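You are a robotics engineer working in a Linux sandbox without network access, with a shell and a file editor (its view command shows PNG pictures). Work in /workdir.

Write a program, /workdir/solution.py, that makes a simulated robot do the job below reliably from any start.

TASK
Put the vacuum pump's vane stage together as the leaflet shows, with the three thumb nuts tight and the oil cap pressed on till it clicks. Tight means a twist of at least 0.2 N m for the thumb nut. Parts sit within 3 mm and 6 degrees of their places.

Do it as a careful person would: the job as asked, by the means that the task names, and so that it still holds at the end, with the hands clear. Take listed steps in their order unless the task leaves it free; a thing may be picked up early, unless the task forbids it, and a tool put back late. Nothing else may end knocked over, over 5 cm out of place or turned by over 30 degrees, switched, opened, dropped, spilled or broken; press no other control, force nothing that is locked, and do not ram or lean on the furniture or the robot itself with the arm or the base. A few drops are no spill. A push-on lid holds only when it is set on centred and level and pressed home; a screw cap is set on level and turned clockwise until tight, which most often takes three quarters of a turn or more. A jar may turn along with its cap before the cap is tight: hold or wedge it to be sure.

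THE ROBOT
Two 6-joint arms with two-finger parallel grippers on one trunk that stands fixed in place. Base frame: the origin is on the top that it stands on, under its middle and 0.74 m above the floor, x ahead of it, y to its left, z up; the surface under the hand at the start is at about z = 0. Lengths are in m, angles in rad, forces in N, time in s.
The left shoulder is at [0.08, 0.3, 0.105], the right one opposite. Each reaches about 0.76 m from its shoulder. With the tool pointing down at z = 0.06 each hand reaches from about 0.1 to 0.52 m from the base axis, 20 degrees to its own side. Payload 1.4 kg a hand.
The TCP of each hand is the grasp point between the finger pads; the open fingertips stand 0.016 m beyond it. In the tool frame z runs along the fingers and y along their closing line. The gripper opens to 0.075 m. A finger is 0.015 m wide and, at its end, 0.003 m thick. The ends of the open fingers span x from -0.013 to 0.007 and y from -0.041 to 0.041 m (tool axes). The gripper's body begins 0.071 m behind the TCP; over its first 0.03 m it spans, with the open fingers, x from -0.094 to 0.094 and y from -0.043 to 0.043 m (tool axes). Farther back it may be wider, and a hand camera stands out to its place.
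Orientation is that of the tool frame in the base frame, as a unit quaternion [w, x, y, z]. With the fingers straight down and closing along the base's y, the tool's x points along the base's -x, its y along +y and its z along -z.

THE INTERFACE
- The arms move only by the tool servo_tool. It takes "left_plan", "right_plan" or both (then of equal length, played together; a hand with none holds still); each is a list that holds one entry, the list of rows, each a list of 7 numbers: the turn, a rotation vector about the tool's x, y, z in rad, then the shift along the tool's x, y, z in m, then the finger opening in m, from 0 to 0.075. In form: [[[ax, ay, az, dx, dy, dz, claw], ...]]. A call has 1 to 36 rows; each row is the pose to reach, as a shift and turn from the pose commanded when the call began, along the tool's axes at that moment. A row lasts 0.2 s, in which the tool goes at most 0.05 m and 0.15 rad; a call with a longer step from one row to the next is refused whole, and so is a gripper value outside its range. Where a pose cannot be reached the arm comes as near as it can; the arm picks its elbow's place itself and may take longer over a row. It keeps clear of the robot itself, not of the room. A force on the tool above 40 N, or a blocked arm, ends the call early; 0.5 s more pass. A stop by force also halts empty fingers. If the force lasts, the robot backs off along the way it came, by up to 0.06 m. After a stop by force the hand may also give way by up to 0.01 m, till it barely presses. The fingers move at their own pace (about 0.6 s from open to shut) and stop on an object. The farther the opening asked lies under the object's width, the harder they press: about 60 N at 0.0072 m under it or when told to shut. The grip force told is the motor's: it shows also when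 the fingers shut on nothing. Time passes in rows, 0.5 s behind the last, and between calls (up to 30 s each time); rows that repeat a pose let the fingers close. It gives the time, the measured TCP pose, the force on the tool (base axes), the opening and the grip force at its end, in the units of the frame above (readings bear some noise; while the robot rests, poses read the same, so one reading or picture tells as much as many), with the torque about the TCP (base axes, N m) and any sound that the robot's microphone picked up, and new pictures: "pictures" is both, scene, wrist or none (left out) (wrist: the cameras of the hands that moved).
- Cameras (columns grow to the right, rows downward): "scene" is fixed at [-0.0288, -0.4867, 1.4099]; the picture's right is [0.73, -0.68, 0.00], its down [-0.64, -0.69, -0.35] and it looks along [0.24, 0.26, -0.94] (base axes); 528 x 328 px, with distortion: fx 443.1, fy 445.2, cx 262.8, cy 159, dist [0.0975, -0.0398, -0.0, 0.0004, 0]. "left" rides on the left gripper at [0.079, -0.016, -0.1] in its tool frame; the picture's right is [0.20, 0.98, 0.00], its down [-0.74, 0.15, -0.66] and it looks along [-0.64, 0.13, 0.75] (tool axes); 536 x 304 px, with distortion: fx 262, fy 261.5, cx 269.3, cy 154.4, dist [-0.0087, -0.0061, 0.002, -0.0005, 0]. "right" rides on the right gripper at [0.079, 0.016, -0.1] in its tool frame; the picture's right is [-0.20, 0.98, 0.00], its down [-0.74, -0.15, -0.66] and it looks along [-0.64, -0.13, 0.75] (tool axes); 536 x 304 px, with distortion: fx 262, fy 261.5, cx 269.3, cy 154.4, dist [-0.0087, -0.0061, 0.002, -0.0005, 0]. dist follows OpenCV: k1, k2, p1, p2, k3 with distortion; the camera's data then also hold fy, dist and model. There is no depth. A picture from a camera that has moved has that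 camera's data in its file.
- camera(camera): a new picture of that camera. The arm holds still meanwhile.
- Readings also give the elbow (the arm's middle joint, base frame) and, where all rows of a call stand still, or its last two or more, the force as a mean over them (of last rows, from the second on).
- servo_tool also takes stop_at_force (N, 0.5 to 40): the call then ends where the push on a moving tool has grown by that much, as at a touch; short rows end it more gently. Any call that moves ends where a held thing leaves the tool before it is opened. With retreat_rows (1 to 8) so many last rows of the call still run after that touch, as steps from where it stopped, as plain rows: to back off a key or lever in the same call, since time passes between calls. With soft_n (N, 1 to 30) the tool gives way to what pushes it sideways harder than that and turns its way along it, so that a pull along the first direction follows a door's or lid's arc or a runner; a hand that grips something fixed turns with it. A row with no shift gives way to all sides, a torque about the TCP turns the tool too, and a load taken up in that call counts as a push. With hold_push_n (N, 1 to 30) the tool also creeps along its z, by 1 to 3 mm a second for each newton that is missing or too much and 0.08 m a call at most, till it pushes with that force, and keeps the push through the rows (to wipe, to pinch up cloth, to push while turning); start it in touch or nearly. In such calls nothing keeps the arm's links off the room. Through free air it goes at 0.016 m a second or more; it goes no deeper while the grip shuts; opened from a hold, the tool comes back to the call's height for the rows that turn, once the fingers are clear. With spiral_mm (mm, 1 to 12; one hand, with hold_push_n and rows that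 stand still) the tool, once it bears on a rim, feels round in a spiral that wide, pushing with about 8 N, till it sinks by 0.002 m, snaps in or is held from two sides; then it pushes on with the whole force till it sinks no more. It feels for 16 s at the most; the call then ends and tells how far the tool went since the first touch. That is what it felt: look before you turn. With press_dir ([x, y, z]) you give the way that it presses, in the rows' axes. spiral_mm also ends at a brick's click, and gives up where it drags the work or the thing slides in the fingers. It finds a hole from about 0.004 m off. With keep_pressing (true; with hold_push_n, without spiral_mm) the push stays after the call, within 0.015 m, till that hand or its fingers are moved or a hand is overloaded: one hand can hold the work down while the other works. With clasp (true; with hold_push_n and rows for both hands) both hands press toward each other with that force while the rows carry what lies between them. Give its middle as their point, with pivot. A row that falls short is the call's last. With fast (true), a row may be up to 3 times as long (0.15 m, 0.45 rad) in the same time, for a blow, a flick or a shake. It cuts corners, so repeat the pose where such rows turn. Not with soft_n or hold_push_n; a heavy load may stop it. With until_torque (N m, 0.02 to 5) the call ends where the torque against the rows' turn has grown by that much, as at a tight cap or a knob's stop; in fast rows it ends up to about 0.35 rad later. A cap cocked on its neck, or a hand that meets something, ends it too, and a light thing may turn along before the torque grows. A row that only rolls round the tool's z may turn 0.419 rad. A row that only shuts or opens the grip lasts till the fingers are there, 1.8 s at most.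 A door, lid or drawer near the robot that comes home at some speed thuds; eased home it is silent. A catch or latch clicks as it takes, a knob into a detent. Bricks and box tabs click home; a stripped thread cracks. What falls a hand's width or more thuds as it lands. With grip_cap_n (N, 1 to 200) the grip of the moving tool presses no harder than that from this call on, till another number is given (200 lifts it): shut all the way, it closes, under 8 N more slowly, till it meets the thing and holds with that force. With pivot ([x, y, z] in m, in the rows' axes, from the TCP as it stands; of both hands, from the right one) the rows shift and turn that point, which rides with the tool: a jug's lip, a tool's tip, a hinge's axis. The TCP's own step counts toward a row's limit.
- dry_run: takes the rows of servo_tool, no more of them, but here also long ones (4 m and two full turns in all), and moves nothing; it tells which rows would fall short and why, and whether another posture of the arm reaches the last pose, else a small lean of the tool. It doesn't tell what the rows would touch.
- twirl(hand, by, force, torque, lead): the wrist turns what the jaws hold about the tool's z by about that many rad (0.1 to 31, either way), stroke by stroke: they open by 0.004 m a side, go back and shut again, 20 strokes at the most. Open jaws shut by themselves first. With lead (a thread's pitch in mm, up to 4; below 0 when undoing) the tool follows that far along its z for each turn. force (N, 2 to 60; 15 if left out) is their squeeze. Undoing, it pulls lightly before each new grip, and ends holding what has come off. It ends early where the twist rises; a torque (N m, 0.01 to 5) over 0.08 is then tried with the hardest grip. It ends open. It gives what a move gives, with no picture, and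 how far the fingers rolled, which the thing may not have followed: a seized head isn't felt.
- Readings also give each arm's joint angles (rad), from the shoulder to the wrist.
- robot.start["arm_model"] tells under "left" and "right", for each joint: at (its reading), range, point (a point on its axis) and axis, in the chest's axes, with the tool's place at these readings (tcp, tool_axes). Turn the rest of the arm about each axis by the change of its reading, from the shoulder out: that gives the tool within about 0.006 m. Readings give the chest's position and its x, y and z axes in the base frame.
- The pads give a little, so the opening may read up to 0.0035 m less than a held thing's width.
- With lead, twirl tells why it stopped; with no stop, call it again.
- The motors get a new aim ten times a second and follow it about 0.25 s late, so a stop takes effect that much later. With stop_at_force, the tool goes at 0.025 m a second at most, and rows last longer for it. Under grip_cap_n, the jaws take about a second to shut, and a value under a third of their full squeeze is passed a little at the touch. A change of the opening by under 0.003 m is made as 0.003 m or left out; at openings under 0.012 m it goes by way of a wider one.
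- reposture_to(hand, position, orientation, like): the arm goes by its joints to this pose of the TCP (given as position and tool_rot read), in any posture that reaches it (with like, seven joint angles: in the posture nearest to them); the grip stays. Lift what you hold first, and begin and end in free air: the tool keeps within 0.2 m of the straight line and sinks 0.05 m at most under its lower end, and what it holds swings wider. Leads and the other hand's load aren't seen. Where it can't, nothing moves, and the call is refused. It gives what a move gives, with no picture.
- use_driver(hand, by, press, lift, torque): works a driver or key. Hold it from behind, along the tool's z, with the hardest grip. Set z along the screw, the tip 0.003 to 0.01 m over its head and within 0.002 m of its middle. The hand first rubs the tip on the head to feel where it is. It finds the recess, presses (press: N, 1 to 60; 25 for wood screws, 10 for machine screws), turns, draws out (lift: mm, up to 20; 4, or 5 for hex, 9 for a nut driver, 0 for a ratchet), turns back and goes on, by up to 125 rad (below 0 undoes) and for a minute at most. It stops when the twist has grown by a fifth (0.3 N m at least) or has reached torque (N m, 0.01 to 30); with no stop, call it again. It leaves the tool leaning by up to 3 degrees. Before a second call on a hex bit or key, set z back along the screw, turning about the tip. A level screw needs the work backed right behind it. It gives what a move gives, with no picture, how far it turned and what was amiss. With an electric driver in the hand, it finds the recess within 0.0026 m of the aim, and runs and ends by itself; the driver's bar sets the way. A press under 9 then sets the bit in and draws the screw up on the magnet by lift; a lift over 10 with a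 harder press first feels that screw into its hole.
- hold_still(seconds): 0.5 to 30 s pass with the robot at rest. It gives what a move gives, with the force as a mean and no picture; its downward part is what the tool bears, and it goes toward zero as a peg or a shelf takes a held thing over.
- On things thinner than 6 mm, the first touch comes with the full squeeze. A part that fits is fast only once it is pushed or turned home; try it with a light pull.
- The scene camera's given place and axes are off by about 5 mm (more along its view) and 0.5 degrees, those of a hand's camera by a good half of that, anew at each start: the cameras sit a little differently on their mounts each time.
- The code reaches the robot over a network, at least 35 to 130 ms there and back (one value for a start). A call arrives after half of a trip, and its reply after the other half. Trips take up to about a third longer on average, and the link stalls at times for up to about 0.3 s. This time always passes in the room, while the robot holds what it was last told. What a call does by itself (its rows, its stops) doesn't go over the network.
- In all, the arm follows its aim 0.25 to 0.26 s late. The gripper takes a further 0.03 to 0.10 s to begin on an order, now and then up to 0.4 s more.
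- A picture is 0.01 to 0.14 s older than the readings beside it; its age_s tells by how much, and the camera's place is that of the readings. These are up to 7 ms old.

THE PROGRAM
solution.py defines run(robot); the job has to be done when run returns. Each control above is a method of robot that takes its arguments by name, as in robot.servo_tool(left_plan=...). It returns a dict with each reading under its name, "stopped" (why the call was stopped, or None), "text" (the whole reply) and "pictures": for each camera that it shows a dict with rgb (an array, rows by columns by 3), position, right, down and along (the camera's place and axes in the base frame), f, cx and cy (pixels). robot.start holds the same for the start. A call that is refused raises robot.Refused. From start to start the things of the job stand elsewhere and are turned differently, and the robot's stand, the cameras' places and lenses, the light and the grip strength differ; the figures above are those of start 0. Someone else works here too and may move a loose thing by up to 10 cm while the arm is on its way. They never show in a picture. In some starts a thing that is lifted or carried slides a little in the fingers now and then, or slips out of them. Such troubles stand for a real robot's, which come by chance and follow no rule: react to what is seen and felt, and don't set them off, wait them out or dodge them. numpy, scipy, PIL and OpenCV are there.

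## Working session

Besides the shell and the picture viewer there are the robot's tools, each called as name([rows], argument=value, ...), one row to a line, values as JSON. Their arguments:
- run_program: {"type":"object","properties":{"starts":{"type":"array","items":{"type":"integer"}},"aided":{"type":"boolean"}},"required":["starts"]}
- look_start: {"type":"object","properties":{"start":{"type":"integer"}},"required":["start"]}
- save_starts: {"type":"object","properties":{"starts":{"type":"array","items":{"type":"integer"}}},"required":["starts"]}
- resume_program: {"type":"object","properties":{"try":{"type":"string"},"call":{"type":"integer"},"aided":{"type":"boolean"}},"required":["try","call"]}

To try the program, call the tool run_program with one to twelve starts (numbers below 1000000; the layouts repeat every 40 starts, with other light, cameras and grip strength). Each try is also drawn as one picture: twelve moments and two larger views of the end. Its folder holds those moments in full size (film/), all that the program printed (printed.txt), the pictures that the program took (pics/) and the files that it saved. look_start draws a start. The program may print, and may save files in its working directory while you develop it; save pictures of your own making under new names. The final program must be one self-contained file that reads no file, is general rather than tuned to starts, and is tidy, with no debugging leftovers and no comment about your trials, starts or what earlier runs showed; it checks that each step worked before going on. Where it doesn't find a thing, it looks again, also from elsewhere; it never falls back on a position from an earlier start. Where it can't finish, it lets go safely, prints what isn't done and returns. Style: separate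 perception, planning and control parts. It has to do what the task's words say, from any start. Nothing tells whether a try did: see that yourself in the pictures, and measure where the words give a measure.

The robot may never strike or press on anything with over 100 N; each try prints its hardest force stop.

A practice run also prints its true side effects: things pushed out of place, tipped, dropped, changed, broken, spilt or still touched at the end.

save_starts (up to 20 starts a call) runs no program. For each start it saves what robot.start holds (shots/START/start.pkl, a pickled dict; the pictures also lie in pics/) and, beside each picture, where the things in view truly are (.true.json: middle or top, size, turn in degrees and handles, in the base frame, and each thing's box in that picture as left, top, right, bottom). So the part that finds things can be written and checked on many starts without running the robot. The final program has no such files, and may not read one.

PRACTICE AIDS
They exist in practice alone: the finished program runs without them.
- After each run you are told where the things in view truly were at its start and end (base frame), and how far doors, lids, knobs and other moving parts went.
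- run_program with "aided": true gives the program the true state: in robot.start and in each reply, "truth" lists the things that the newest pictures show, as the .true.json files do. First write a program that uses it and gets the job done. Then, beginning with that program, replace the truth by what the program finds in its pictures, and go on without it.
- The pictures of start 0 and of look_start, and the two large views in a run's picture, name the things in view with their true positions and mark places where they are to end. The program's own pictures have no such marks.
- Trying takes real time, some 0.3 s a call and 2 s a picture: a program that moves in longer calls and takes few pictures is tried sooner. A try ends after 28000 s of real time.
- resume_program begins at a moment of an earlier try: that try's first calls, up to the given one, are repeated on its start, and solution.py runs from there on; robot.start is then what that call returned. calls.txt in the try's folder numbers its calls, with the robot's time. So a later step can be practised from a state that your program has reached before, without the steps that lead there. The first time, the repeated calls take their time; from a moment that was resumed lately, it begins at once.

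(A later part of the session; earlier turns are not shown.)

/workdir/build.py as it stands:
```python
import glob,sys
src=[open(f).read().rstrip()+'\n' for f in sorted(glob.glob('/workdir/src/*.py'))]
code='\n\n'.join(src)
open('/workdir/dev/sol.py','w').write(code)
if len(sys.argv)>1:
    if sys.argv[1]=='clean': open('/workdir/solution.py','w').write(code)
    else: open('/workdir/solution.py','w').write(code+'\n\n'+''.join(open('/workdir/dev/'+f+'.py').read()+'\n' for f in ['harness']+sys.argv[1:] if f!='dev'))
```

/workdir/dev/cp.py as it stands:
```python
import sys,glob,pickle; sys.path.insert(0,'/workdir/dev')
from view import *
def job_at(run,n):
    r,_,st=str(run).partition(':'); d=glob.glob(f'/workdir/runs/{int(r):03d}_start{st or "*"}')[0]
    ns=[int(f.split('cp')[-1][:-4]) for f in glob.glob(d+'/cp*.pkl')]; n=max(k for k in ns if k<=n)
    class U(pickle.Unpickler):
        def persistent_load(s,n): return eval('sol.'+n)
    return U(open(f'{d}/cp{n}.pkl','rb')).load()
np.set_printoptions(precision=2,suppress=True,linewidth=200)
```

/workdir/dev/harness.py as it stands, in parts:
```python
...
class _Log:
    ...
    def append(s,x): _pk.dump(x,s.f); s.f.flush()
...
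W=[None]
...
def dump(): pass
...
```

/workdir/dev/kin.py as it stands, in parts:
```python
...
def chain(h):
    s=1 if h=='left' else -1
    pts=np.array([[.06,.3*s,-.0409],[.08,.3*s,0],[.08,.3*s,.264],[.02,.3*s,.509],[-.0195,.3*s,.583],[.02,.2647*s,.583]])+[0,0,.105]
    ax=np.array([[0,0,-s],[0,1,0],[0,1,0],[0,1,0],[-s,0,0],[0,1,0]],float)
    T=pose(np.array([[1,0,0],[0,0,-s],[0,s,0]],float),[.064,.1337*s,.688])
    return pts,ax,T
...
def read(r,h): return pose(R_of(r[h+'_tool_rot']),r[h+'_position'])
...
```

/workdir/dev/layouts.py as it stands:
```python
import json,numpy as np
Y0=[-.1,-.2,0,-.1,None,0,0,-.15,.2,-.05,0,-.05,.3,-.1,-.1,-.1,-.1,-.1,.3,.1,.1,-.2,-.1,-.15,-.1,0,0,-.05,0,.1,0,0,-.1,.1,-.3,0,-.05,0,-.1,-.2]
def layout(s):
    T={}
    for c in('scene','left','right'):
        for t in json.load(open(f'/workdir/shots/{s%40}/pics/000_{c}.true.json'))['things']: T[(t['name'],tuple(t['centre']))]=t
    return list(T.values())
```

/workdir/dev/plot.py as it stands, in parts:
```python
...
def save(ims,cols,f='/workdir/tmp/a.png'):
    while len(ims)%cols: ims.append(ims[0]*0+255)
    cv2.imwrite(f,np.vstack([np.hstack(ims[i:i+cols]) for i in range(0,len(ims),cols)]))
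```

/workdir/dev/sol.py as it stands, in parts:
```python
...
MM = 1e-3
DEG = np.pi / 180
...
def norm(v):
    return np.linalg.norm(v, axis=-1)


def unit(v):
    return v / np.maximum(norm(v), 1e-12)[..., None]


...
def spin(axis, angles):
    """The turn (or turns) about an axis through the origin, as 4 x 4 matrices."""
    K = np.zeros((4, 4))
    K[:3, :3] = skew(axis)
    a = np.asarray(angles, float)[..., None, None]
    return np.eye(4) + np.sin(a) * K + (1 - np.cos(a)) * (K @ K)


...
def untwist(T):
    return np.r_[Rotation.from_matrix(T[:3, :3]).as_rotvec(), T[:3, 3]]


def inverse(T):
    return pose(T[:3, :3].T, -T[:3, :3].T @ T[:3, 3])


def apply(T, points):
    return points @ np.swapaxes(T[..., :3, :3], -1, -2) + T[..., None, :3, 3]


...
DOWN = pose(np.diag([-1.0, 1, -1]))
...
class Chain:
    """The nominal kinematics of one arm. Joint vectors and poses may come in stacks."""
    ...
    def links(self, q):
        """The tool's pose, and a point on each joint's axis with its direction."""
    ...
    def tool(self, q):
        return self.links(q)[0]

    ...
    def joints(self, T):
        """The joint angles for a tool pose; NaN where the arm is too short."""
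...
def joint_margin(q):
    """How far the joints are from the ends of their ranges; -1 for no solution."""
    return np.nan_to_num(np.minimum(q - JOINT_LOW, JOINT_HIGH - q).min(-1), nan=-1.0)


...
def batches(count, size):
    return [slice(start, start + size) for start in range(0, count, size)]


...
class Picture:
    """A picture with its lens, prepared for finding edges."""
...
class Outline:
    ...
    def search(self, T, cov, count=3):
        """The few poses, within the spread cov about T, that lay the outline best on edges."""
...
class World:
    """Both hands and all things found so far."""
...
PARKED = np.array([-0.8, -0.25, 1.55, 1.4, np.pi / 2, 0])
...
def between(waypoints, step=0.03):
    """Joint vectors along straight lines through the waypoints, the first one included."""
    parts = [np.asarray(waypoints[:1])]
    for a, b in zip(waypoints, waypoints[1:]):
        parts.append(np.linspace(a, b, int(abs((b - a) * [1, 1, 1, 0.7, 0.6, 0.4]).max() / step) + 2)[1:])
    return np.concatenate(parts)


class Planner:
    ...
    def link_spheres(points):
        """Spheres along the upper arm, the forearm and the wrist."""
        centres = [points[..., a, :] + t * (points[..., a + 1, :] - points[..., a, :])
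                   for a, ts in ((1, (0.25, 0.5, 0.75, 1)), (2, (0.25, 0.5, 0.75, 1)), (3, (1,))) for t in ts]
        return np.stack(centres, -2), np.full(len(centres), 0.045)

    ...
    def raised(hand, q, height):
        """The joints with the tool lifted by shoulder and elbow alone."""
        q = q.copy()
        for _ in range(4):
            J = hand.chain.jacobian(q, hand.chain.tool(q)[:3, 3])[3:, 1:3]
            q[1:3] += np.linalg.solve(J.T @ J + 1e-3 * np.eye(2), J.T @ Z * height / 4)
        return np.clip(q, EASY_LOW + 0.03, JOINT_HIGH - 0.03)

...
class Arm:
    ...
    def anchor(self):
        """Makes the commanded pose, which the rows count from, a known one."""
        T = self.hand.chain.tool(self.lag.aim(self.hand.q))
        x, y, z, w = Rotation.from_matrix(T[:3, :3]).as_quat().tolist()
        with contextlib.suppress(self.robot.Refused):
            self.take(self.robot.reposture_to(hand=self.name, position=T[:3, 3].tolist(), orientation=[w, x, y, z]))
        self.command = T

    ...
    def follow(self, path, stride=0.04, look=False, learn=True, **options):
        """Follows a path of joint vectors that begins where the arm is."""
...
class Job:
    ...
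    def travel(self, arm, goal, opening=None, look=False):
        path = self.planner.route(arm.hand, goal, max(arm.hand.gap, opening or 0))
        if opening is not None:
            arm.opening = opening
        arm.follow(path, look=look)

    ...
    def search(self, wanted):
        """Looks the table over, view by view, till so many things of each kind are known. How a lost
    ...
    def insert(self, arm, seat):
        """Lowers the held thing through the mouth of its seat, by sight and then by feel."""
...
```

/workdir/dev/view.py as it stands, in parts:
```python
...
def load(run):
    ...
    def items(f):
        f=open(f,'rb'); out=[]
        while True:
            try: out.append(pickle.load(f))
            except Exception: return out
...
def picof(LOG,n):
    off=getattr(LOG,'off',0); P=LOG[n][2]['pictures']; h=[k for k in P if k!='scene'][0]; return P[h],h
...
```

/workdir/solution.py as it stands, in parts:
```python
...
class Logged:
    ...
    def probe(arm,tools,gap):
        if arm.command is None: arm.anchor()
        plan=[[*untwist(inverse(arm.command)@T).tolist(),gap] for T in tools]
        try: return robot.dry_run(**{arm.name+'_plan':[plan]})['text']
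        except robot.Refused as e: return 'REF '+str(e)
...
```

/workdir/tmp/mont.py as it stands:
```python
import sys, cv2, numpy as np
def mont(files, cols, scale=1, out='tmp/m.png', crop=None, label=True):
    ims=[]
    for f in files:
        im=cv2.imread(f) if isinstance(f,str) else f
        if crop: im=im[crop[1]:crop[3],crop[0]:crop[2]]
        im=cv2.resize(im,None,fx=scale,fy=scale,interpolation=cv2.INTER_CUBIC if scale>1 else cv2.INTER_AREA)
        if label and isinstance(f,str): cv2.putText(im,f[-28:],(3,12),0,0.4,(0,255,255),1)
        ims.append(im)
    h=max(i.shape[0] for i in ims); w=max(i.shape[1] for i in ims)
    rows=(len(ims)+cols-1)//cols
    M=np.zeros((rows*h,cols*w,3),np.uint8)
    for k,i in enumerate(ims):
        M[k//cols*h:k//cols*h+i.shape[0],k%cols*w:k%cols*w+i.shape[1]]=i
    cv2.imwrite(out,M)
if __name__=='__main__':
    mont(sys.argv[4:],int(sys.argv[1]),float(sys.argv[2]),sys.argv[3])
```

View /workdir/tmp/a.png

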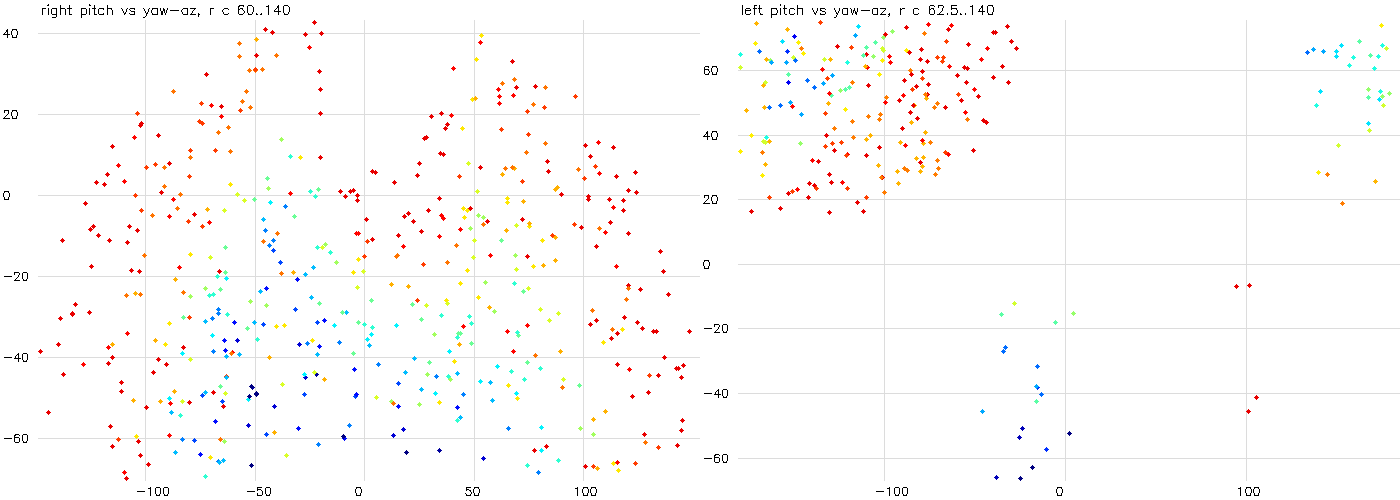

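```bash
cd /workdir && cat > tmp/ly.py <<'E'
import sys; sys.path.insert(0,'/workdir/dev')
from layouts import *
cnt=0
for s in range(40):
    L=layout(s); out=[]
    n=sum(t['name']=='thumb nut' for t in L)
    for t in L:
        if t['name'] in('thumb nut','oil cap','slotted rotor','stator ring','end cover'):
            c=np.array(t['centre'][:2]); r=min(np.linalg.norm(c-[.06,y]) for y in(-.3,.3)); m=np.linalg.norm(c)
            if r<.145 or m<.14: out.append((t['name'][-5:],c.round(3).tolist(),round(r*1e3),round(m*1e3)))
    miss=[k for k in('oil cap','slotted rotor','stator ring','end cover') if not any(t['name']==k for t in L)]
    if out or n<3 or miss: print(s,out,'nuts',n,miss)
E
python tmp/ly.py; dev/tr 28:34 380 400 | cut -c1-170
```

```text
0 [('b nut', [0.164, -0.349], 115, 386)] nuts 3 []
2 [('b nut', [0.077, -0.081], 220, 112)] nuts 3 []
5 [('b nut', [0.133, -0.01], 299, 133), ('b nut', [0.041, -0.169], 132, 174)] nuts 3 []
7 [('b nut', [0.179, -0.254], 128, 311)] nuts 2 []
10 [] nuts 3 ['slotted rotor']
11 [('rotor', [0.118, -0.075], 232, 140)] nuts 3 []
12 [('b nut', [0.165, 0.383], 134, 417), ('b nut', [0.103, 0.04], 264, 110)] nuts 3 []
16 [] nuts 2 []
18 [('b nut', [0.17, 0.39], 142, 425), ('b nut', [0.06, 0.072], 228, 94)] nuts 3 []
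21 [] nuts 2 []
22 [] nuts 2 []
23 [('b nut', [0.131, -0.331], 77, 356)] nuts 3 []
24 [('b nut', [0.154, -0.214], 127, 264)] nuts 3 []
26 [('b nut', [0.082, -0.085], 216, 118)] nuts 3 []
27 [('b nut', [0.133, 0.025], 285, 135), ('l cap', [0.152, 0.238], 111, 282)] nuts 3 []
28 [] nuts 3 ['oil cap']
31 [('b nut', [0.079, -0.065], 236, 102), ('l cap', [0.116, 0.02], 286, 118)] nuts 3 []
32 [('l cap', [0.064, 0.093], 207, 113)] nuts 3 []
34 [('rotor', [0.103, -0.163], 144, 193), ('b nut', [0.147, -0.28], 89, 316)] nuts 2 []
35 [] nuts 2 []
37 [('b nut', [0.134, -0.196], 128, 237)] nuts 3 []
[380] wring 10 0.53 0.45
[382] stroke 0.53 [ 1.4  0.  -0. ] [-0.3  0.5 -0.1]
[384] DONE thumb nut
[384] CHECKPOINT
[385]   dry right hand would fall short: row 28, 29, 30, 31, 32, 33 (row 28: the arm would meet the robot's body; short by 0.011 m and 0.052 r
[386]   dry right hand would fall short: row 20, 21, 22, 23, 24, 25, 26, 27, 28, 29, 30, 31, 32, 33, 34, 35 (row 20: the arm would meet the ro
[387]   dry right hand would fall short: row 36 (row 36: the arm would meet the robot's body; short by 0.013 m and 0.0 rad; no clear posture r
[388]   dry every row is in reach
[388] grip thumb nut right yaw 60 pitch -45 -45 26
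[389] at grip [ 0.1  -0.43  1.19] [-24.21  -2.84  21.68]
[391]   servo_tool right rows 7 t 975.9 gap 0.0365 F [-0.2, 0.8, 6.6] M [0.75, -0.11, -0.02]  {'right hand out of reach, approached as far as the arm can': "row 5 (row 5:
[391] at grip [ 0.01 -0.53  0.05] [-6.65 -0.64  3.17]
[393] at grip [-0.02 -0.43  0.5 ] [-6.32 -0.46  3.21]
[395] at grip [ 0.1  -0.67  0.39] [-6.58 -0.44  3.63]
[397]   servo_tool right rows 5 t 982.8 gap 0.0362 F [0.7, 1.9, 4.5] M [0.46, -0.25, 0.13]  {'right hand out of reach, approached as far as the arm can': "row 2 (row 2: t
[397] at grip [ 0.09 -0.66  0.39] [-6.58 -0.53  3.65]
[399]   servo_tool right rows 5 t 984.7 gap 0.0362 F [0.1, 0.9, 4.7] M [0.56, -0.24, 0.11]  {'right hand out of reach, approached as far as the arm can': "row 2 (row 2: t
[399] at grip [ 0.13 -0.67  0.34] [-6.55 -0.45  3.6 ]
[399] TROUBLE the fingers do not get to it
```

```bash
cd /workdir && dev/tr 28:34 388 400 v | cut -c1-260; python dev/view.py 28:34 389 395 -c 2 -s 1.3
```

```text
[388]   dry every row is in reach
[388] grip thumb nut right yaw 60 pitch -45 -45 26
[389]   servo_tool right rows 18 t 973.4 gap 0.0365 F [-0.7, 0.2, 0.4] M [-0.01, 0.04, 0.01]  
[389]      see pump base sup 0.94 len  598 chi   3.1 [-0.1  0.2 -0.1 -1.   0.1 -0.7]
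[389]      see thumb nut sup 0.66 len  224 chi   9.2 [-0.   0.   0.   0.7 -0.4 -0.2]
[389] at grip [ 0.1  -0.43  1.19] [-24.21  -2.84  21.68]
[390]   reposture_to right rows 0 t 974.3 gap 0.0365 F [0.4, -0.2, 0.1] M [0.02, -0.02, -0.03]  
[391]   servo_tool right rows 7 t 975.9 gap 0.0365 F [-0.2, 0.8, 6.6] M [0.75, -0.11, -0.02]  {'right hand out of reach, approached as far as the arm can': "row 5 (row 5: the arm would meet the robot'
[391]      see pump base sup 0.87 len  600 chi   5.0 [-0.2  0.2 -0.1 -0.3  0.4 -0.5]
[391]      see thumb nut sup 0.58 len  266 chi   2.5 [-0.  -0.  -0.   0.3 -0.  -0.1]
[391] at grip [ 0.01 -0.53  0.05] [-6.65 -0.64  3.17]
[392]   reposture_to right rows 0 t 976.8 gap 0.0365 F [-0.5, -0.4, 0.6] M [0.11, -0.04, 0.02]  
[393]   servo_tool right rows 5 t 978.4 gap 0.0362 F [-2.1, -0.5, 5.2] M [0.41, -0.28, 0.15]  
[393]      see pump base sup 0.88 len  604 chi  12.5 [-0.1  0.2  0.1 -0.1  1.  -0.6]
[393]      see thumb nut sup 0.60 len  264 chi   0.2 [-0.  -0.  -0.  -0.   0.  -0.1]
[393] at grip [-0.02 -0.43  0.5 ] [-6.32 -0.46  3.21]
[394]   reposture_to right rows 0 t 979.3 gap 0.0365 F [-1.3, -0.6, 0.8] M [0.0, -0.02, -0.03]  
[395]   servo_tool right rows 5 t 980.9 gap 0.0362 F [-2.0, 1.7, 5.1] M [0.44, -0.3, 0.24]  
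[395]      see pump base sup 0.87 len  606 chi   2.1 [-0.1  0.1 -0.2 -0.2 -0.   0. ]
[395]      see thumb nut sup 0.59 len  266 chi   0.6 [-0.  -0.  -0.   0.1 -0.1 -0. ]
[395] at grip [ 0.1  -0.67  0.39] [-6.58 -0.44  3.63]
[396]   reposture_to right rows 0 t 981.8 gap 0.0365 F [0.3, -0.7, 0.3] M [0.03, -0.03, 0.0]  
[397]   servo_tool right rows 5 t 982.8 gap 0.0362 F [0.7, 1.9, 4.5] M [0.46, -0.25, 0.13]  {'right hand out of reach, approached as far as the arm can': "row 2 (row 2: the arm would meet the robot's 
[397]      see pump base sup 0.88 len  602 chi   5.5 [-0.1  0.1 -0.2 -0.4  0.  -0.2]
[397]      see thumb nut sup 0.57 len  266 chi   0.1 [-0.  -0.  -0.   0.   0.1 -0. ]
[397] at grip [ 0.09 -0.66  0.39] [-6.58 -0.53  3.65]
[398]   reposture_to right rows 0 t 983.7 gap 0.0362 F [-0.4, -0.8, 1.7] M [0.18, -0.07, -0.04]  
[399]   servo_tool right rows 5 t 984.7 gap 0.0362 F [0.1, 0.9, 4.7] M [0.56, -0.24, 0.11]  {'right hand out of reach, approached as far as the arm can': "row 2 (row 2: the arm would meet the robot's 
[399]      see pump base sup 0.88 len  606 chi   4.6 [-0.2  0.  -0.3 -0.3 -0.3  0.1]
[399]      see thumb nut sup 0.59 len  268 chi   0.8 [-0.  -0.  -0.   0.1 -0.  -0.1]
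[399] at grip [ 0.13 -0.67  0.34] [-6.55 -0.45  3.6 ]
[399] TROUBLE the fingers do not get to it
[400]   reposture_to right rows 0 t 985.6 gap 0.0365 F [0.3, -0.2, 1.6] M [0.15, -0.11, 0.0]  
```

View /workdir/tmp/a.png

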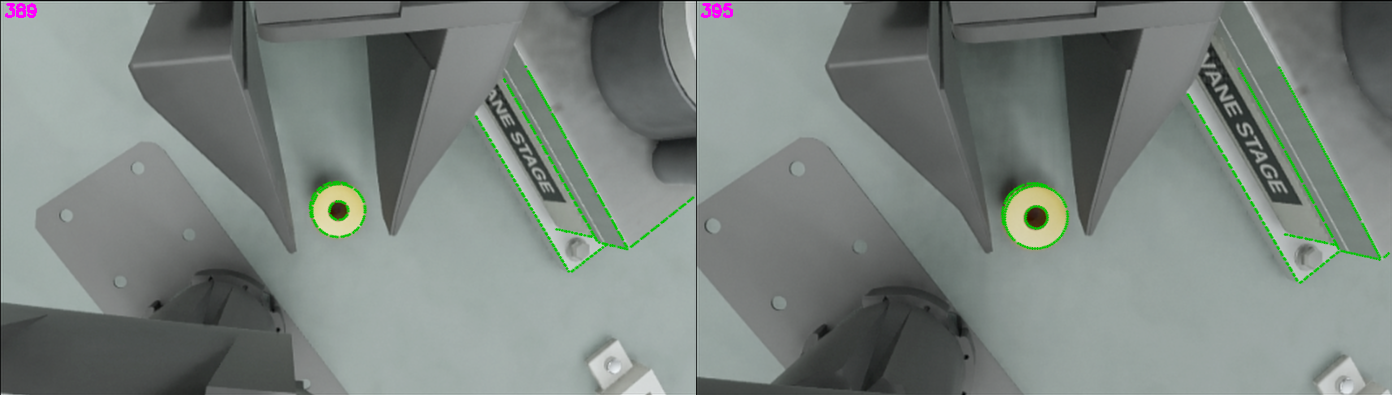

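```bash
cd /workdir && cat > tmp/pr6.py <<'E'
import sys,re,collections; sys.path.insert(0,'/workdir/dev')
from cp import *
from plot import *
from scipy.optimize import least_squares
B=pickle.load(open('/workdir/tmp/B.pkl','rb')); w=World(); ims=[]
b=[x for x in B if x[1]]
right=np.array([x[0]=='right' for x in b]); gap=np.array([x[3] for x in b])*1e3
L=[w.hands[x[0]].chain.links(x[2]) for x in b]
T=np.array([l[0] for l in L]); PT=(np.array([l[1] for l in L])-[.06,-.3,0])*1e3; AX=np.array([l[2] for l in L])
T[:,:3,3]-=[.06,-.3,0]; T[:,:3,3]*=1e3
side=np.where(right,1,-1)
def box(P,hx,hy,top):
    d=np.stack([abs(P[...,0])-hx,abs(P[...,1])-hy,P[...,2]-top],-1)
    return norm(np.maximum(d,0))+np.minimum(d.max(-1),0)
def seg(P,a,b):
    a=a[:,None]; d=(b[:,None]-a); t=np.clip(((P-a)*d).sum(-1)/(d*d).sum(-1),0,1); return norm(P-a-t[...,None]*d)
def parts(v):
    S=v[8:].reshape(-1,4); n=len(S)
    P=np.broadcast_to(S[:,:3],(len(T),n,3)).copy(); P[:,:2,1]*=side[:,None]
    P[:,2:4,1]+=gap[:,None]/2
    P=np.concatenate([P,P[:,2:]*[1,-1,1]],1); r=np.r_[S[:,3],S[2:,3]]
    P=np.einsum('nij,nkj->nki',T[:,:3,:3],P)+T[:,None,:3,3]
    a=box(P,*v[:3])
    d=np.stack([norm(P[...,:2])-v[3],P[...,2]-v[4]],-1); c=norm(np.maximum(d,0))+np.minimum(d.max(-1),0)
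    s=seg(P,PT[:,1]-AX[:,1]*v[5],PT[:,1]+AX[:,1]*v[5])-v[6]+1e3*~right[:,None]
    u=seg(P,PT[:,1],PT[:,2])-v[7]+1e3*~right[:,None]
    return np.stack([a,c,s,u],1)-r
v0=np.r_[36,100,50,40,75,15,33,25, 85,25,-110,28, 40,15,-105,20, 0,2,10,8, -30,8,-15,10, -75,35,-80,20, -20,35,-80,20, -44,10,-125,35,-60,20,-45,15]
def res(v): return np.r_[parts(v).min((1,2)),(v-v0)*.03]
rng=np.random.default_rng(0); best=None
for tr in range(14):
    r=least_squares(res,(v0 if best is None or tr<5 else best.x)+rng.normal(0,8,len(v0))*(tr>0),loss='soft_l1',f_scale=2,max_nfev=50)
    if best is None or r.cost<best.cost: best=r
v=best.x; e=res(v)[:len(T)]; print(np.percentile(abs(e),[50,80,95]),np.percentile(abs(e[~right]),[50,80,95]),v[:8].round(0)); print(v[8:].reshape(-1,4).round(0))
p=parts(v); print(np.bincount(p.reshape(len(T),-1).argmin(1),minlength=p[0].size).reshape(4,-1))
E
timeout 550 python tmp/pr6.py
```

```text
[2.09 4.38 9.38] [ 2.12  4.29 11.21] [ 6. 75. 55.  5. 67.  9.  9. 14.]
[[  83.   18. -123.   48.]
 [  69.    7. -111.   39.]
 [   7.   27.  -22.   39.]
 [ -27.    9.  -18.  -18.]
 [ -60.   43.  -63.   56.]
 [  -2.   55.  -61.   44.]
 [ -48.  -18. -154.   44.]
 [ -17.   39.  -14.   48.]]
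[[ 15   3  21   0  31  33   1  29  33   0  39  86   2 131]
 [  0   0   0   0   0   0   0   0   0   0   0   0   0   0]
 [  9   3   0   0   0   3   0   0   0   0   0   5   0   0]
 [134   4   0   0  20  49   1   0   2   0  16  56   4   0]]
```

```bash
cd /workdir && cat > dev/probe.py <<'E'
G=np.array([[83,18,-123,48],[69,7,-111,39],[7,27,-22,39],[7,-27,-22,39],[-60,43,-63,56],[-60,-43,-63,56],[-2,55,-61,44],[-2,-55,-61,44],[-48,0,-154,55],[-17,39,-14,48],[-17,-39,-14,48]])*MM
def model(ch,q):
    T,pts,_=ch.links(q); P=apply(T,G[:,:3]); r=G[:,3]
    out=[]
    for y in(-.3,.3):
        d=np.stack([abs(P[...,0]-.06)-.006,abs(P[...,1]-y)-.075,P[...,2]-.055],-1)
        out.append((norm(np.maximum(d,0))+np.minimum(d.max(-1),0)-r).min(1))
    a=pts[:,1,None]; d=pts[:,2,None]-a; t=np.clip(((P-a)*d).sum(-1)/(d*d).sum(-1),0,1)
    out.append((norm(P-a-t[...,None]*d)-r-.014).min(1))
    out.append((norm(P[...,:2])-r-.02).min(1))
    L=Planner.link_spheres(pts)[0]; out.append((norm(L[...,:2])-.08).min(1))
    return np.array(out).T
def run(robot):
    job=Job(robot); W[0]=job.world
    for arm in job.arms.values():
        arm.follow(between([arm.hand.q, job.planner.raised(arm.hand, arm.hand.q, 0.1), PARKED]))
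    rng=np.random.default_rng(1); out=[]
    arm=job.arms['right']; ch=arm.hand.chain
    job.travel(arm,np.array([0.6,.2,1.3,1.2,1.57,0])); arm.anchor(); qs=ch.joints(arm.command)
    N=400000
    T=spin(Z,rng.uniform(0,2*np.pi,N))@spin(Y,rng.uniform(-55,60,N)*DEG)@spin(X,rng.normal(0,6,N)*DEG)@DOWN
    T[:,:3,3]=np.c_[rng.uniform(-.1,.3,N),rng.uniform(-.55,.3,N),np.where(rng.random(N)<.6,rng.uniform(.012,.06,N),rng.uniform(.06,.25,N))]
    q=ch.joints(T); q=q[joint_margin(q)>.05]; M=np.concatenate([model(ch,q[b]) for b in batches(len(q),5000)])
    ok=(M.min(1)<-.025)&(M.min(1)>-.05); q,M=q[ok],M[ok]
    for cls,count in ((0,450),(1,150),(2,450),(3,600),(4,200)):
        pool=q[M.argmin(1)==cls]; n=0
        for qt in pool:
            if n==count: break
            c=qt+rng.normal(0,1,(60,6))*[.2,.15,.15,.15,.15,.2]; c=c[joint_margin(c)>.03]
            if not len(c): continue
            c=c[model(ch,c).min(1)>.04]
            if not len(c): continue
            q0=c[norm(ch.tool(c)[:,:3,3]-ch.tool(qt)[:3,3]).argmin()]
            if model(ch,np.linspace(qs,q0,20)).min()<.03: continue
            path=np.linspace(q0,qt,30); gap=float(rng.choice([0,.034,.075]))
            plan=[[*untwist(inverse(arm.command)@T).tolist(),gap] for T in ch.tool(np.r_[np.linspace(qs,q0,8)[1:-1],path])]
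            try: text=robot.dry_run(right_plan=[plan])['text']
            except robot.Refused as e: text='REF '+str(e)
            out.append((cls,path,gap,text)); n+=1
        print(cls,len(pool),n)
    job.travel(arm,PARKED)
    _pk.dump(out,open('probe.pkl','wb'))
E
python build.py probe
```

```text
(no output)
```

run_program(starts=[10], aided=true)

```text
start 10: the program ran to its end; ended at 107 s after 1858 calls; force stops 0; side effects: none; picture: runs/030_start10/film.png
truly, at the start (base frame, m): dowel pin middle [0.38, 0.332, 0.021], turned -90.0 degrees; dowel pin middle [0.38, 0.288, 0.021], turned -90.0 degrees; stator ring middle [0.132, -0.109, 0.014], turned -56.0 degrees; vane middle [0.23, -0.183, 0.018], turned 0.0 degrees; vane middle [0.23, -0.221, 0.018], turned 0.0 degrees; vane middle [0.23, -0.259, 0.018], turned 0.0 degrees; vane middle [0.23, -0.297, 0.018], turned 0.0 degrees; end cover middle [0.357, -0.324, 0.016], turned 172.0 degrees; thumb nut middle [0.446, 0.012, 0.011], turned 88.0 degrees; thumb nut middle [0.176, 0.039, 0.011], turned -175.0 degrees; thumb nut middle [0.441, -0.066, 0.011], turned -95.0 degrees; oil cap middle [0.372, 0.178, 0.008], turned 14.0 degrees; leaflet middle [0.615, -0.166, 0.133], turned -95.0 degrees; oil can middle [0.66, 0.5, 0.093], turned -75.0 degrees; parts bin middle [0.62, -0.58, 0.063], turned -92.0 degrees
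truly, at the end (base frame, m): dowel pin middle [0.38, 0.332, 0.021], turned -90.0 degrees; dowel pin middle [0.38, 0.288, 0.021], turned -90.0 degrees; slotted rotor middle [0.166, 0.364, 0.014], turned -35.0 degrees; stator ring middle [0.132, -0.109, 0.014], turned -56.0 degrees; vane middle [0.23, -0.183, 0.018], turned 0.0 degrees; vane middle [0.23, -0.221, 0.018], turned 0.0 degrees; vane middle [0.23, -0.259, 0.018], turned 0.0 degrees; vane middle [0.23, -0.297, 0.018], turned 0.0 degrees; end cover middle [0.357, -0.324, 0.016], turned 172.0 degrees; thumb nut middle [0.446, 0.012, 0.011], turned 88.0 degrees; thumb nut middle [0.176, 0.039, 0.011], turned -175.0 degrees; thumb nut middle [0.441, -0.066, 0.011], turned -95.0 degrees; oil cap middle [0.372, 0.178, 0.008], turned 14.0 degrees
0 9043 450
1 956 150
2 5423 450
3 7934 600
4 5373 200
```

```bash
cd /workdir && cat > tmp/pr7.py <<'E'
import sys,re,collections; sys.path.insert(0,'/workdir/dev')
from cp import *
exec(open('/workdir/dev/probe.py').read().split('def run')[0])
D=pickle.load(open('/workdir/runs/030_start10/probe.pkl','rb')); ch=Chain(-1)
C=collections.Counter(); B=[]; F=[]
for cls,path,gap,text in D:
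    m=re.search(r'fall short: row ([\d, ]+) \(row \d+: ([^;]*);',text)
    if not m: C[cls,text[:40]]+=1; F.append((cls,path[-1],gap)); continue
    k=int(m.group(1).split(',')[0])-7
    C[cls,m.group(2)[:40],'lead' if k<0 else 'first' if k==0 else 'mid']+=1
    if k>0 and 'body' in m.group(2): B.append((cls,(path[k]+path[k-1])/2,gap))
for k,v in sorted(C.items()): print(k,v)
pickle.dump((B,F),open('/workdir/tmp/B2.pkl','wb'))
q=np.array([b[1] for b in B]); M=model(ch,q)*1e3; gap=np.array([b[2] for b in B])
for c in range(5):
    for g in (0,.034,.075):
        s=(M.argmin(1)==c)&(gap==g)
        if s.any(): print(c,g,s.sum(),np.percentile(M[s,c],[5,25,50,75,95]).round(0))
E
python tmp/pr7.py
```

```text
(0, 'every row is in reach') 1
(0, 'joint 1 at its end (1 is at the shoulder', 'first') 1
(0, 'joint 4 at its end (1 is at the shoulder', 'first') 10
(0, 'joint 4 at its end (1 is at the shoulder', 'lead') 11
(0, 'joint 4, 6 at its end (1 is at the shoul', 'first') 8
(0, 'joint 6 at its end (1 is at the shoulder', 'first') 28
(0, 'joint 6 at its end (1 is at the shoulder', 'lead') 12
(0, 'joint 6 at its end (1 is at the shoulder', 'mid') 5
(0, "the arm would meet the robot's body", 'mid') 374
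(1, 'the arm would meet the other arm', 'first') 9
(1, 'the arm would meet the other arm', 'mid') 61
(1, "the arm would meet the robot's body", 'mid') 80
(2, 'joint 4 at its end (1 is at the shoulder', 'first') 7
(2, 'joint 4 at its end (1 is at the shoulder', 'lead') 21
(2, 'joint 4, 6 at its end (1 is at the shoul', 'first') 2
(2, 'joint 4, 6 at its end (1 is at the shoul', 'lead') 1
(2, 'joint 6 at its end (1 is at the shoulder', 'first') 5
(2, "the arm can't take that pose from this p", 'lead') 1
(2, "the arm would meet the robot's body", 'mid') 413
(3, 'every row is in reach') 165
(3, "the arm would meet the robot's body", 'mid') 435
(4, 'every row is in reach') 53
(4, 'the arm would meet the other arm', 'first') 4
(4, 'the arm would meet the other arm', 'mid') 36
(4, "the arm would meet the robot's body", 'mid') 107
0 0 123 [-15.  -6.  -2.   3.  12.]
0 0.034 121 [-13.  -4.   0.   4.  10.]
0 0.075 105 [-14.  -6.  -2.   2.  12.]
1 0 36 [-14.  -4.  -1.   4.  11.]
1 0.034 35 [-11.  -6.  -1.   3.  10.]
1 0.075 41 [-9. -2.  1.  8. 14.]
2 0 150 [-6. -3. -0.  2.  6.]
2 0.034 138 [-6. -3. -0.  3.  7.]
2 0.075 150 [-5. -2. -0.  2.  5.]
3 0 145 [-43. -32. -22. -11.   9.]
3 0.034 155 [-42. -28. -19.  -8.   4.]
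3 0.075 141 [-43. -30. -23. -10.   6.]
4 0 24 [-36. -30. -18. -14.  -6.]
4 0.034 21 [-36. -25. -14.  -8.   9.]
4 0.075 24 [-43. -34. -22. -13.  -4.]
```

```bash
cd /workdir && cat > tmp/pr8.py <<'E'
import sys,re,collections; sys.path.insert(0,'/workdir/dev')
from cp import *
from plot import *
from scipy.optimize import least_squares
B,F=pickle.load(open('/workdir/tmp/B2.pkl','rb')); ch=Chain(-1)
old=pickle.load(open('/workdir/tmp/B.pkl','rb'))
q=np.array([b[1] for b in B]+[x[2] for x in old if x[1] and x[0]=='right']+[f[1] for f in F]); nb=len(q)-len(F)
T,PT,AX=ch.links(q); T=T.copy(); T[:,:3,3]*=1e3; PT=PT*1e3
def box(P,c,h):
    d=abs(P-c)-h
    return norm(np.maximum(d,0))+np.minimum(d.max(-1),0)
def seg(P,a,b):
    a=a[:,None]; d=(b[:,None]-a); t=np.clip(((P-a)*d).sum(-1)/(d*d).sum(-1),0,1); return norm(P-a-t[...,None]*d)
NS=12
def parts(v):
    S=v[NS:].reshape(-1,4); S=np.r_[S,S[3:]*[1,-1,1,1]]
    P=apply(T,S[:,:3]); r=S[:,3]
    Lk=np.stack([PT[:,2]+t*(PT[:,3]-PT[:,2]) for t in(.25,.5,.75,1)]+[PT[:,4]],1)
    P=np.concatenate([P,Lk],1); r=np.r_[r,v[8],v[8],v[8],v[9],v[10]]
    A=P*[1,-1,1]; A[...,1]=abs(A[...,1])
    a=box(A,np.array([60,300,0]),v[:3])
    u=seg(P,PT[:,1],PT[:,2])-v[3]; u[:,-5:]=1e3
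    d=np.stack([norm(P[...,:2])-v[4],P[...,2]-v[5]],-1); c=norm(np.maximum(d,0))+np.minimum(d.max(-1),0)
    m=norm(P[...,:2]-[v[7],0])-v[6]
    return np.stack([a,u,c,m],1)-r
v0=np.r_[6,75,55,14,10,20,0,0,45,50,50,0, 83,18,-123,48, 69,7,-111,39, -48,0,-154,55, 7,27,-22,39, -60,43,-63,56, -2,55,-61,44, -17,39,-14,48, -40,30,-100,50]
def res(v):
    e=parts(v).min((1,2)); e[nb:]=np.minimum(e[nb:],0); return np.r_[e,(v-v0)*.05]
rng=np.random.default_rng(0); best=None
import time; t0=time.time()
while time.time()-t0<420:
    r=least_squares(res,(v0 if best is None else best.x+rng.normal(0,9,len(v0))*(rng.random(len(v0))<.5)),loss='soft_l1',f_scale=2,max_nfev=25)
    if best is None or r.cost<best.cost: best=r
v=best.x; e=res(v)[:nb]; print(np.percentile(abs(e),[50,80,95]),v[:NS].round(0)); print(v[NS:].reshape(-1,4).round(0))
p=parts(v)[:nb]; k=p.reshape(nb,-1).argmin(1); print(np.bincount(k,minlength=p[0].size).reshape(4,-1))
for c in range(4):
    s=k//p.shape[2]==c
    if s.any(): print(c,np.percentile(e[s],[2,10,50,90,98]).round(1))
np.save('/workdir/tmp/v.npy',v)
E
timeout 570 python tmp/pr8.py
```

```text
[ 2.5   5.77 11.3 ] [  9.  78.  48.  17.  20.  53. -25.  10.  51.  60.  58. -13.]
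[[  82.   19. -115.   44.]
 [  52.    2. -107.   38.]
 [ -93.    1. -189.   36.]
 [   3.   54.  -45.   36.]
 [ -64.   37.  -63.   58.]
 [  -3.   55.  -65.   41.]
 [  -7.   34.  -11.   47.]
 [ -81.    0. -122.   43.]]
[[ 42   1   0  51  89  19 207   1  50  62  18 181   1   0   0   0   0   4]
 [307  11   0  34  79 110   9   0  40  42 115   7   0   0   0   0   0   0]
 [ 52   0   3  47  50   8 104   3  12  17   2  80   2   0   0   0   0   2]
 [ 32   5   1   1  25   3   2   3   0  16   2   3   3   0   1   3   5   0]]
0 [-16.3  -8.4   0.    5.5  10.7]
1 [-7.5 -4.  -0.   3.7  6.3]
2 [-13.7  -6.8   0.3   8.1  13.1]
3 [-10.8  -4.3   1.8  11.5  18.9]
```

```bash
cd /workdir && cat > tmp/pr9.py <<'E'
import sys,re,collections; sys.path.insert(0,'/workdir/dev')
from cp import *
from scipy.optimize import least_squares
B,F=pickle.load(open('/workdir/tmp/B2.pkl','rb')); ch=Chain(-1)
old=pickle.load(open('/workdir/tmp/B.pkl','rb'))
q=np.array([b[1] for b in B]+[x[2] for x in old if x[1] and x[0]=='right']+[f[1] for f in F]); nb=len(q)-len(F)
T,PT,AX=ch.links(q); T=T.copy(); T[:,:3,3]*=1e3; PT=PT*1e3; N=len(q)
def segseg(a,b,c,d):
    u=b-a; v=d-c; w=a-c; A=(u*u).sum(-1)+1e-9; Bb=(u*v).sum(-1); C=(v*v).sum(-1)+1e-9; D=(u*w).sum(-1); E=(v*w).sum(-1)
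    s=np.clip((Bb*E-C*D)/(A*C-Bb*Bb+1e-6),0,1); t=np.clip((Bb*s+E)/C,0,1); s=np.clip((Bb*t-D)/A,0,1)
    return norm(w+s[...,None]*u-t[...,None]*v)
NS=14
ysign=np.where(T[:,1,3]>0,1,-1)
def parts(v):
    S=v[NS:].reshape(-1,7); S=np.r_[S,S[3:]*[1,-1,1,1,-1,1,1]]
    a=apply(T,S[:,:3]); b=apply(T,S[:,3:6]); r=S[:,6]
    a=np.concatenate([a,PT[:,2:4]],1); b=np.concatenate([b,PT[:,3:5]],1); r=np.r_[r,v[12],v[13]]
    one=np.ones(N)
    c=np.stack([np.c_[60*one,ysign*300-v[0],v[1]*one],PT[:,1]+v[3]*unit(PT[:,2]-PT[:,1]),np.c_[0*one,0*one,-100*one],np.c_[v[7]*one,v[8]*one,0*one]],1)
    d=np.stack([np.c_[60*one,ysign*300+v[0],v[1]*one],PT[:,2],np.c_[0*one,0*one,v[5]*one],np.c_[v[9]*one,v[10]*one,300*one]],1)
    D=segseg(a[:,None],b[:,None],c[:,:,None],d[:,:,None])-r-np.array([v[2],v[4],v[6],v[11]])[:,None]
    D[:,1,-2:]=1e3
    return D
v0=np.r_[70,30,35,0,30,30,45,0,0,0,0,20,35,35, 82,19,-115,50,2,-107,30, -44,-50,-86,-44,50,-86,45, -44,0,-100,-44,0,-180,35, -5,38,5,-60,45,-60,30, 0,50,-60,-70,50,-65,25]
def res(v):
    e=parts(v).min((1,2)); e[nb:]=np.minimum(e[nb:],0); return np.r_[e,(v-v0)*.03]
rng=np.random.default_rng(0); best=None
import time; t0=time.time()
while time.time()-t0<400:
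    r=least_squares(res,(v0 if best is None else best.x+rng.normal(0,14,len(v0))*(rng.random(len(v0))<.4)),loss='soft_l1',f_scale=2,max_nfev=25)
    if best is None or r.cost<best.cost: best=r
v=best.x; e=res(v)[:nb]; print(np.percentile(abs(e),[50,80,95]),v[:NS].round(0)); print(v[NS:].reshape(-1,7).round(0))
p=parts(v)[:nb]; k=p.reshape(nb,-1).argmin(1); print(np.bincount(k,minlength=p[0].size).reshape(4,-1))
for c in range(4):
    s=k//p.shape[2]==c
    if s.any(): print(c,np.percentile(e[s],[2,10,50,90,98]).round(1))
np.save('/workdir/tmp/v2.npy',v)
E
timeout 570 python tmp/pr9.py
```

```text
[1.97 4.35 7.87] [ 71.  42.  24.  -2.  30.  31.  36.  35.   3. -80. -10.  10.  33.  48.]
[[  84.   19. -115.   50.   13. -103.   29.]
 [  -1.  -57.  -65.    1.   56.  -61.   25.]
 [ -89.    2.  -78.  -78.   -8. -221.   24.]
 [  -1.   37.    3.  -87.   55.  -67.   24.]
 [   3.   53.  -34.  -47.   60.  -67.   20.]]
[[ 46  45   3 245  94 207  95   0   4]
 [319 231   0  46  73  18  54   0   0]
 [ 30   8   7 121  30  73   8   0   0]
 [ 61  23  23  60   6  35   1   0   1]]
0 [-14.4  -6.5   0.1   4.3   7.1]
1 [-7.4 -3.6 -0.1  3.4  5.3]
2 [-11.8  -5.1   0.1   4.3   7.3]
3 [-11.6  -5.3   0.2   5.5   7.7]
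```

```bash
cd /workdir && cp -r src src_bak3 && cat dev/ed.py && cat > tmp/bolt.py <<'E'
import sys; sys.path.insert(0,'/workdir/dev')
from cp import *
LOG,EV=load('28:34')
for n,(U,V),w in ((395,(1307-697,257),696),(389,(577,248),696)):
    e=[e for e in EV if e['ev']=='sight' and e['n']==n and e['name']=='pump base'][0]
    p,_=picof(LOG,n); pic=Picture(p)
    u=np.array([268+(w/2-U)/1.3,152+(395/2-V)/1.3]); ray=np.r_[(u-pic.centre)/pic.focal,1]
    I=inverse(e['fit']); o=I[:3,3]; d=I[:3,:3]@ray
    for z in(-.044,-.040): print(n,(o+d*(z-o[2])/d[2])*1e3)
E
python tmp/bolt.py
```

```text
def sub(f,a,b):
    f='/workdir/'+f; s=open(f).read(); assert s.count(a)==1,(f,a,s.count(a)); open(f,'w').write(s.replace(a,b))
def span(f,a,b,new):
    f='/workdir/'+f; s=open(f).read(); i=s.index(a); j=s.index(b,i) if b else len(s); open(f,'w').write(s[:i]+new+s[j:])
G,S,K,P,W,L,C,J=['src/'+n+'.py' for n in ('10_geometry','20_shapes','25_kinds','30_perception','35_world','50_planning','60_control','70_job')]
395 [-55.58 -77.67 -44.  ]
395 [-58.37 -74.36 -40.  ]
389 [-54.33 -77.76 -44.  ]
389 [-56.75 -74.93 -40.  ]
```

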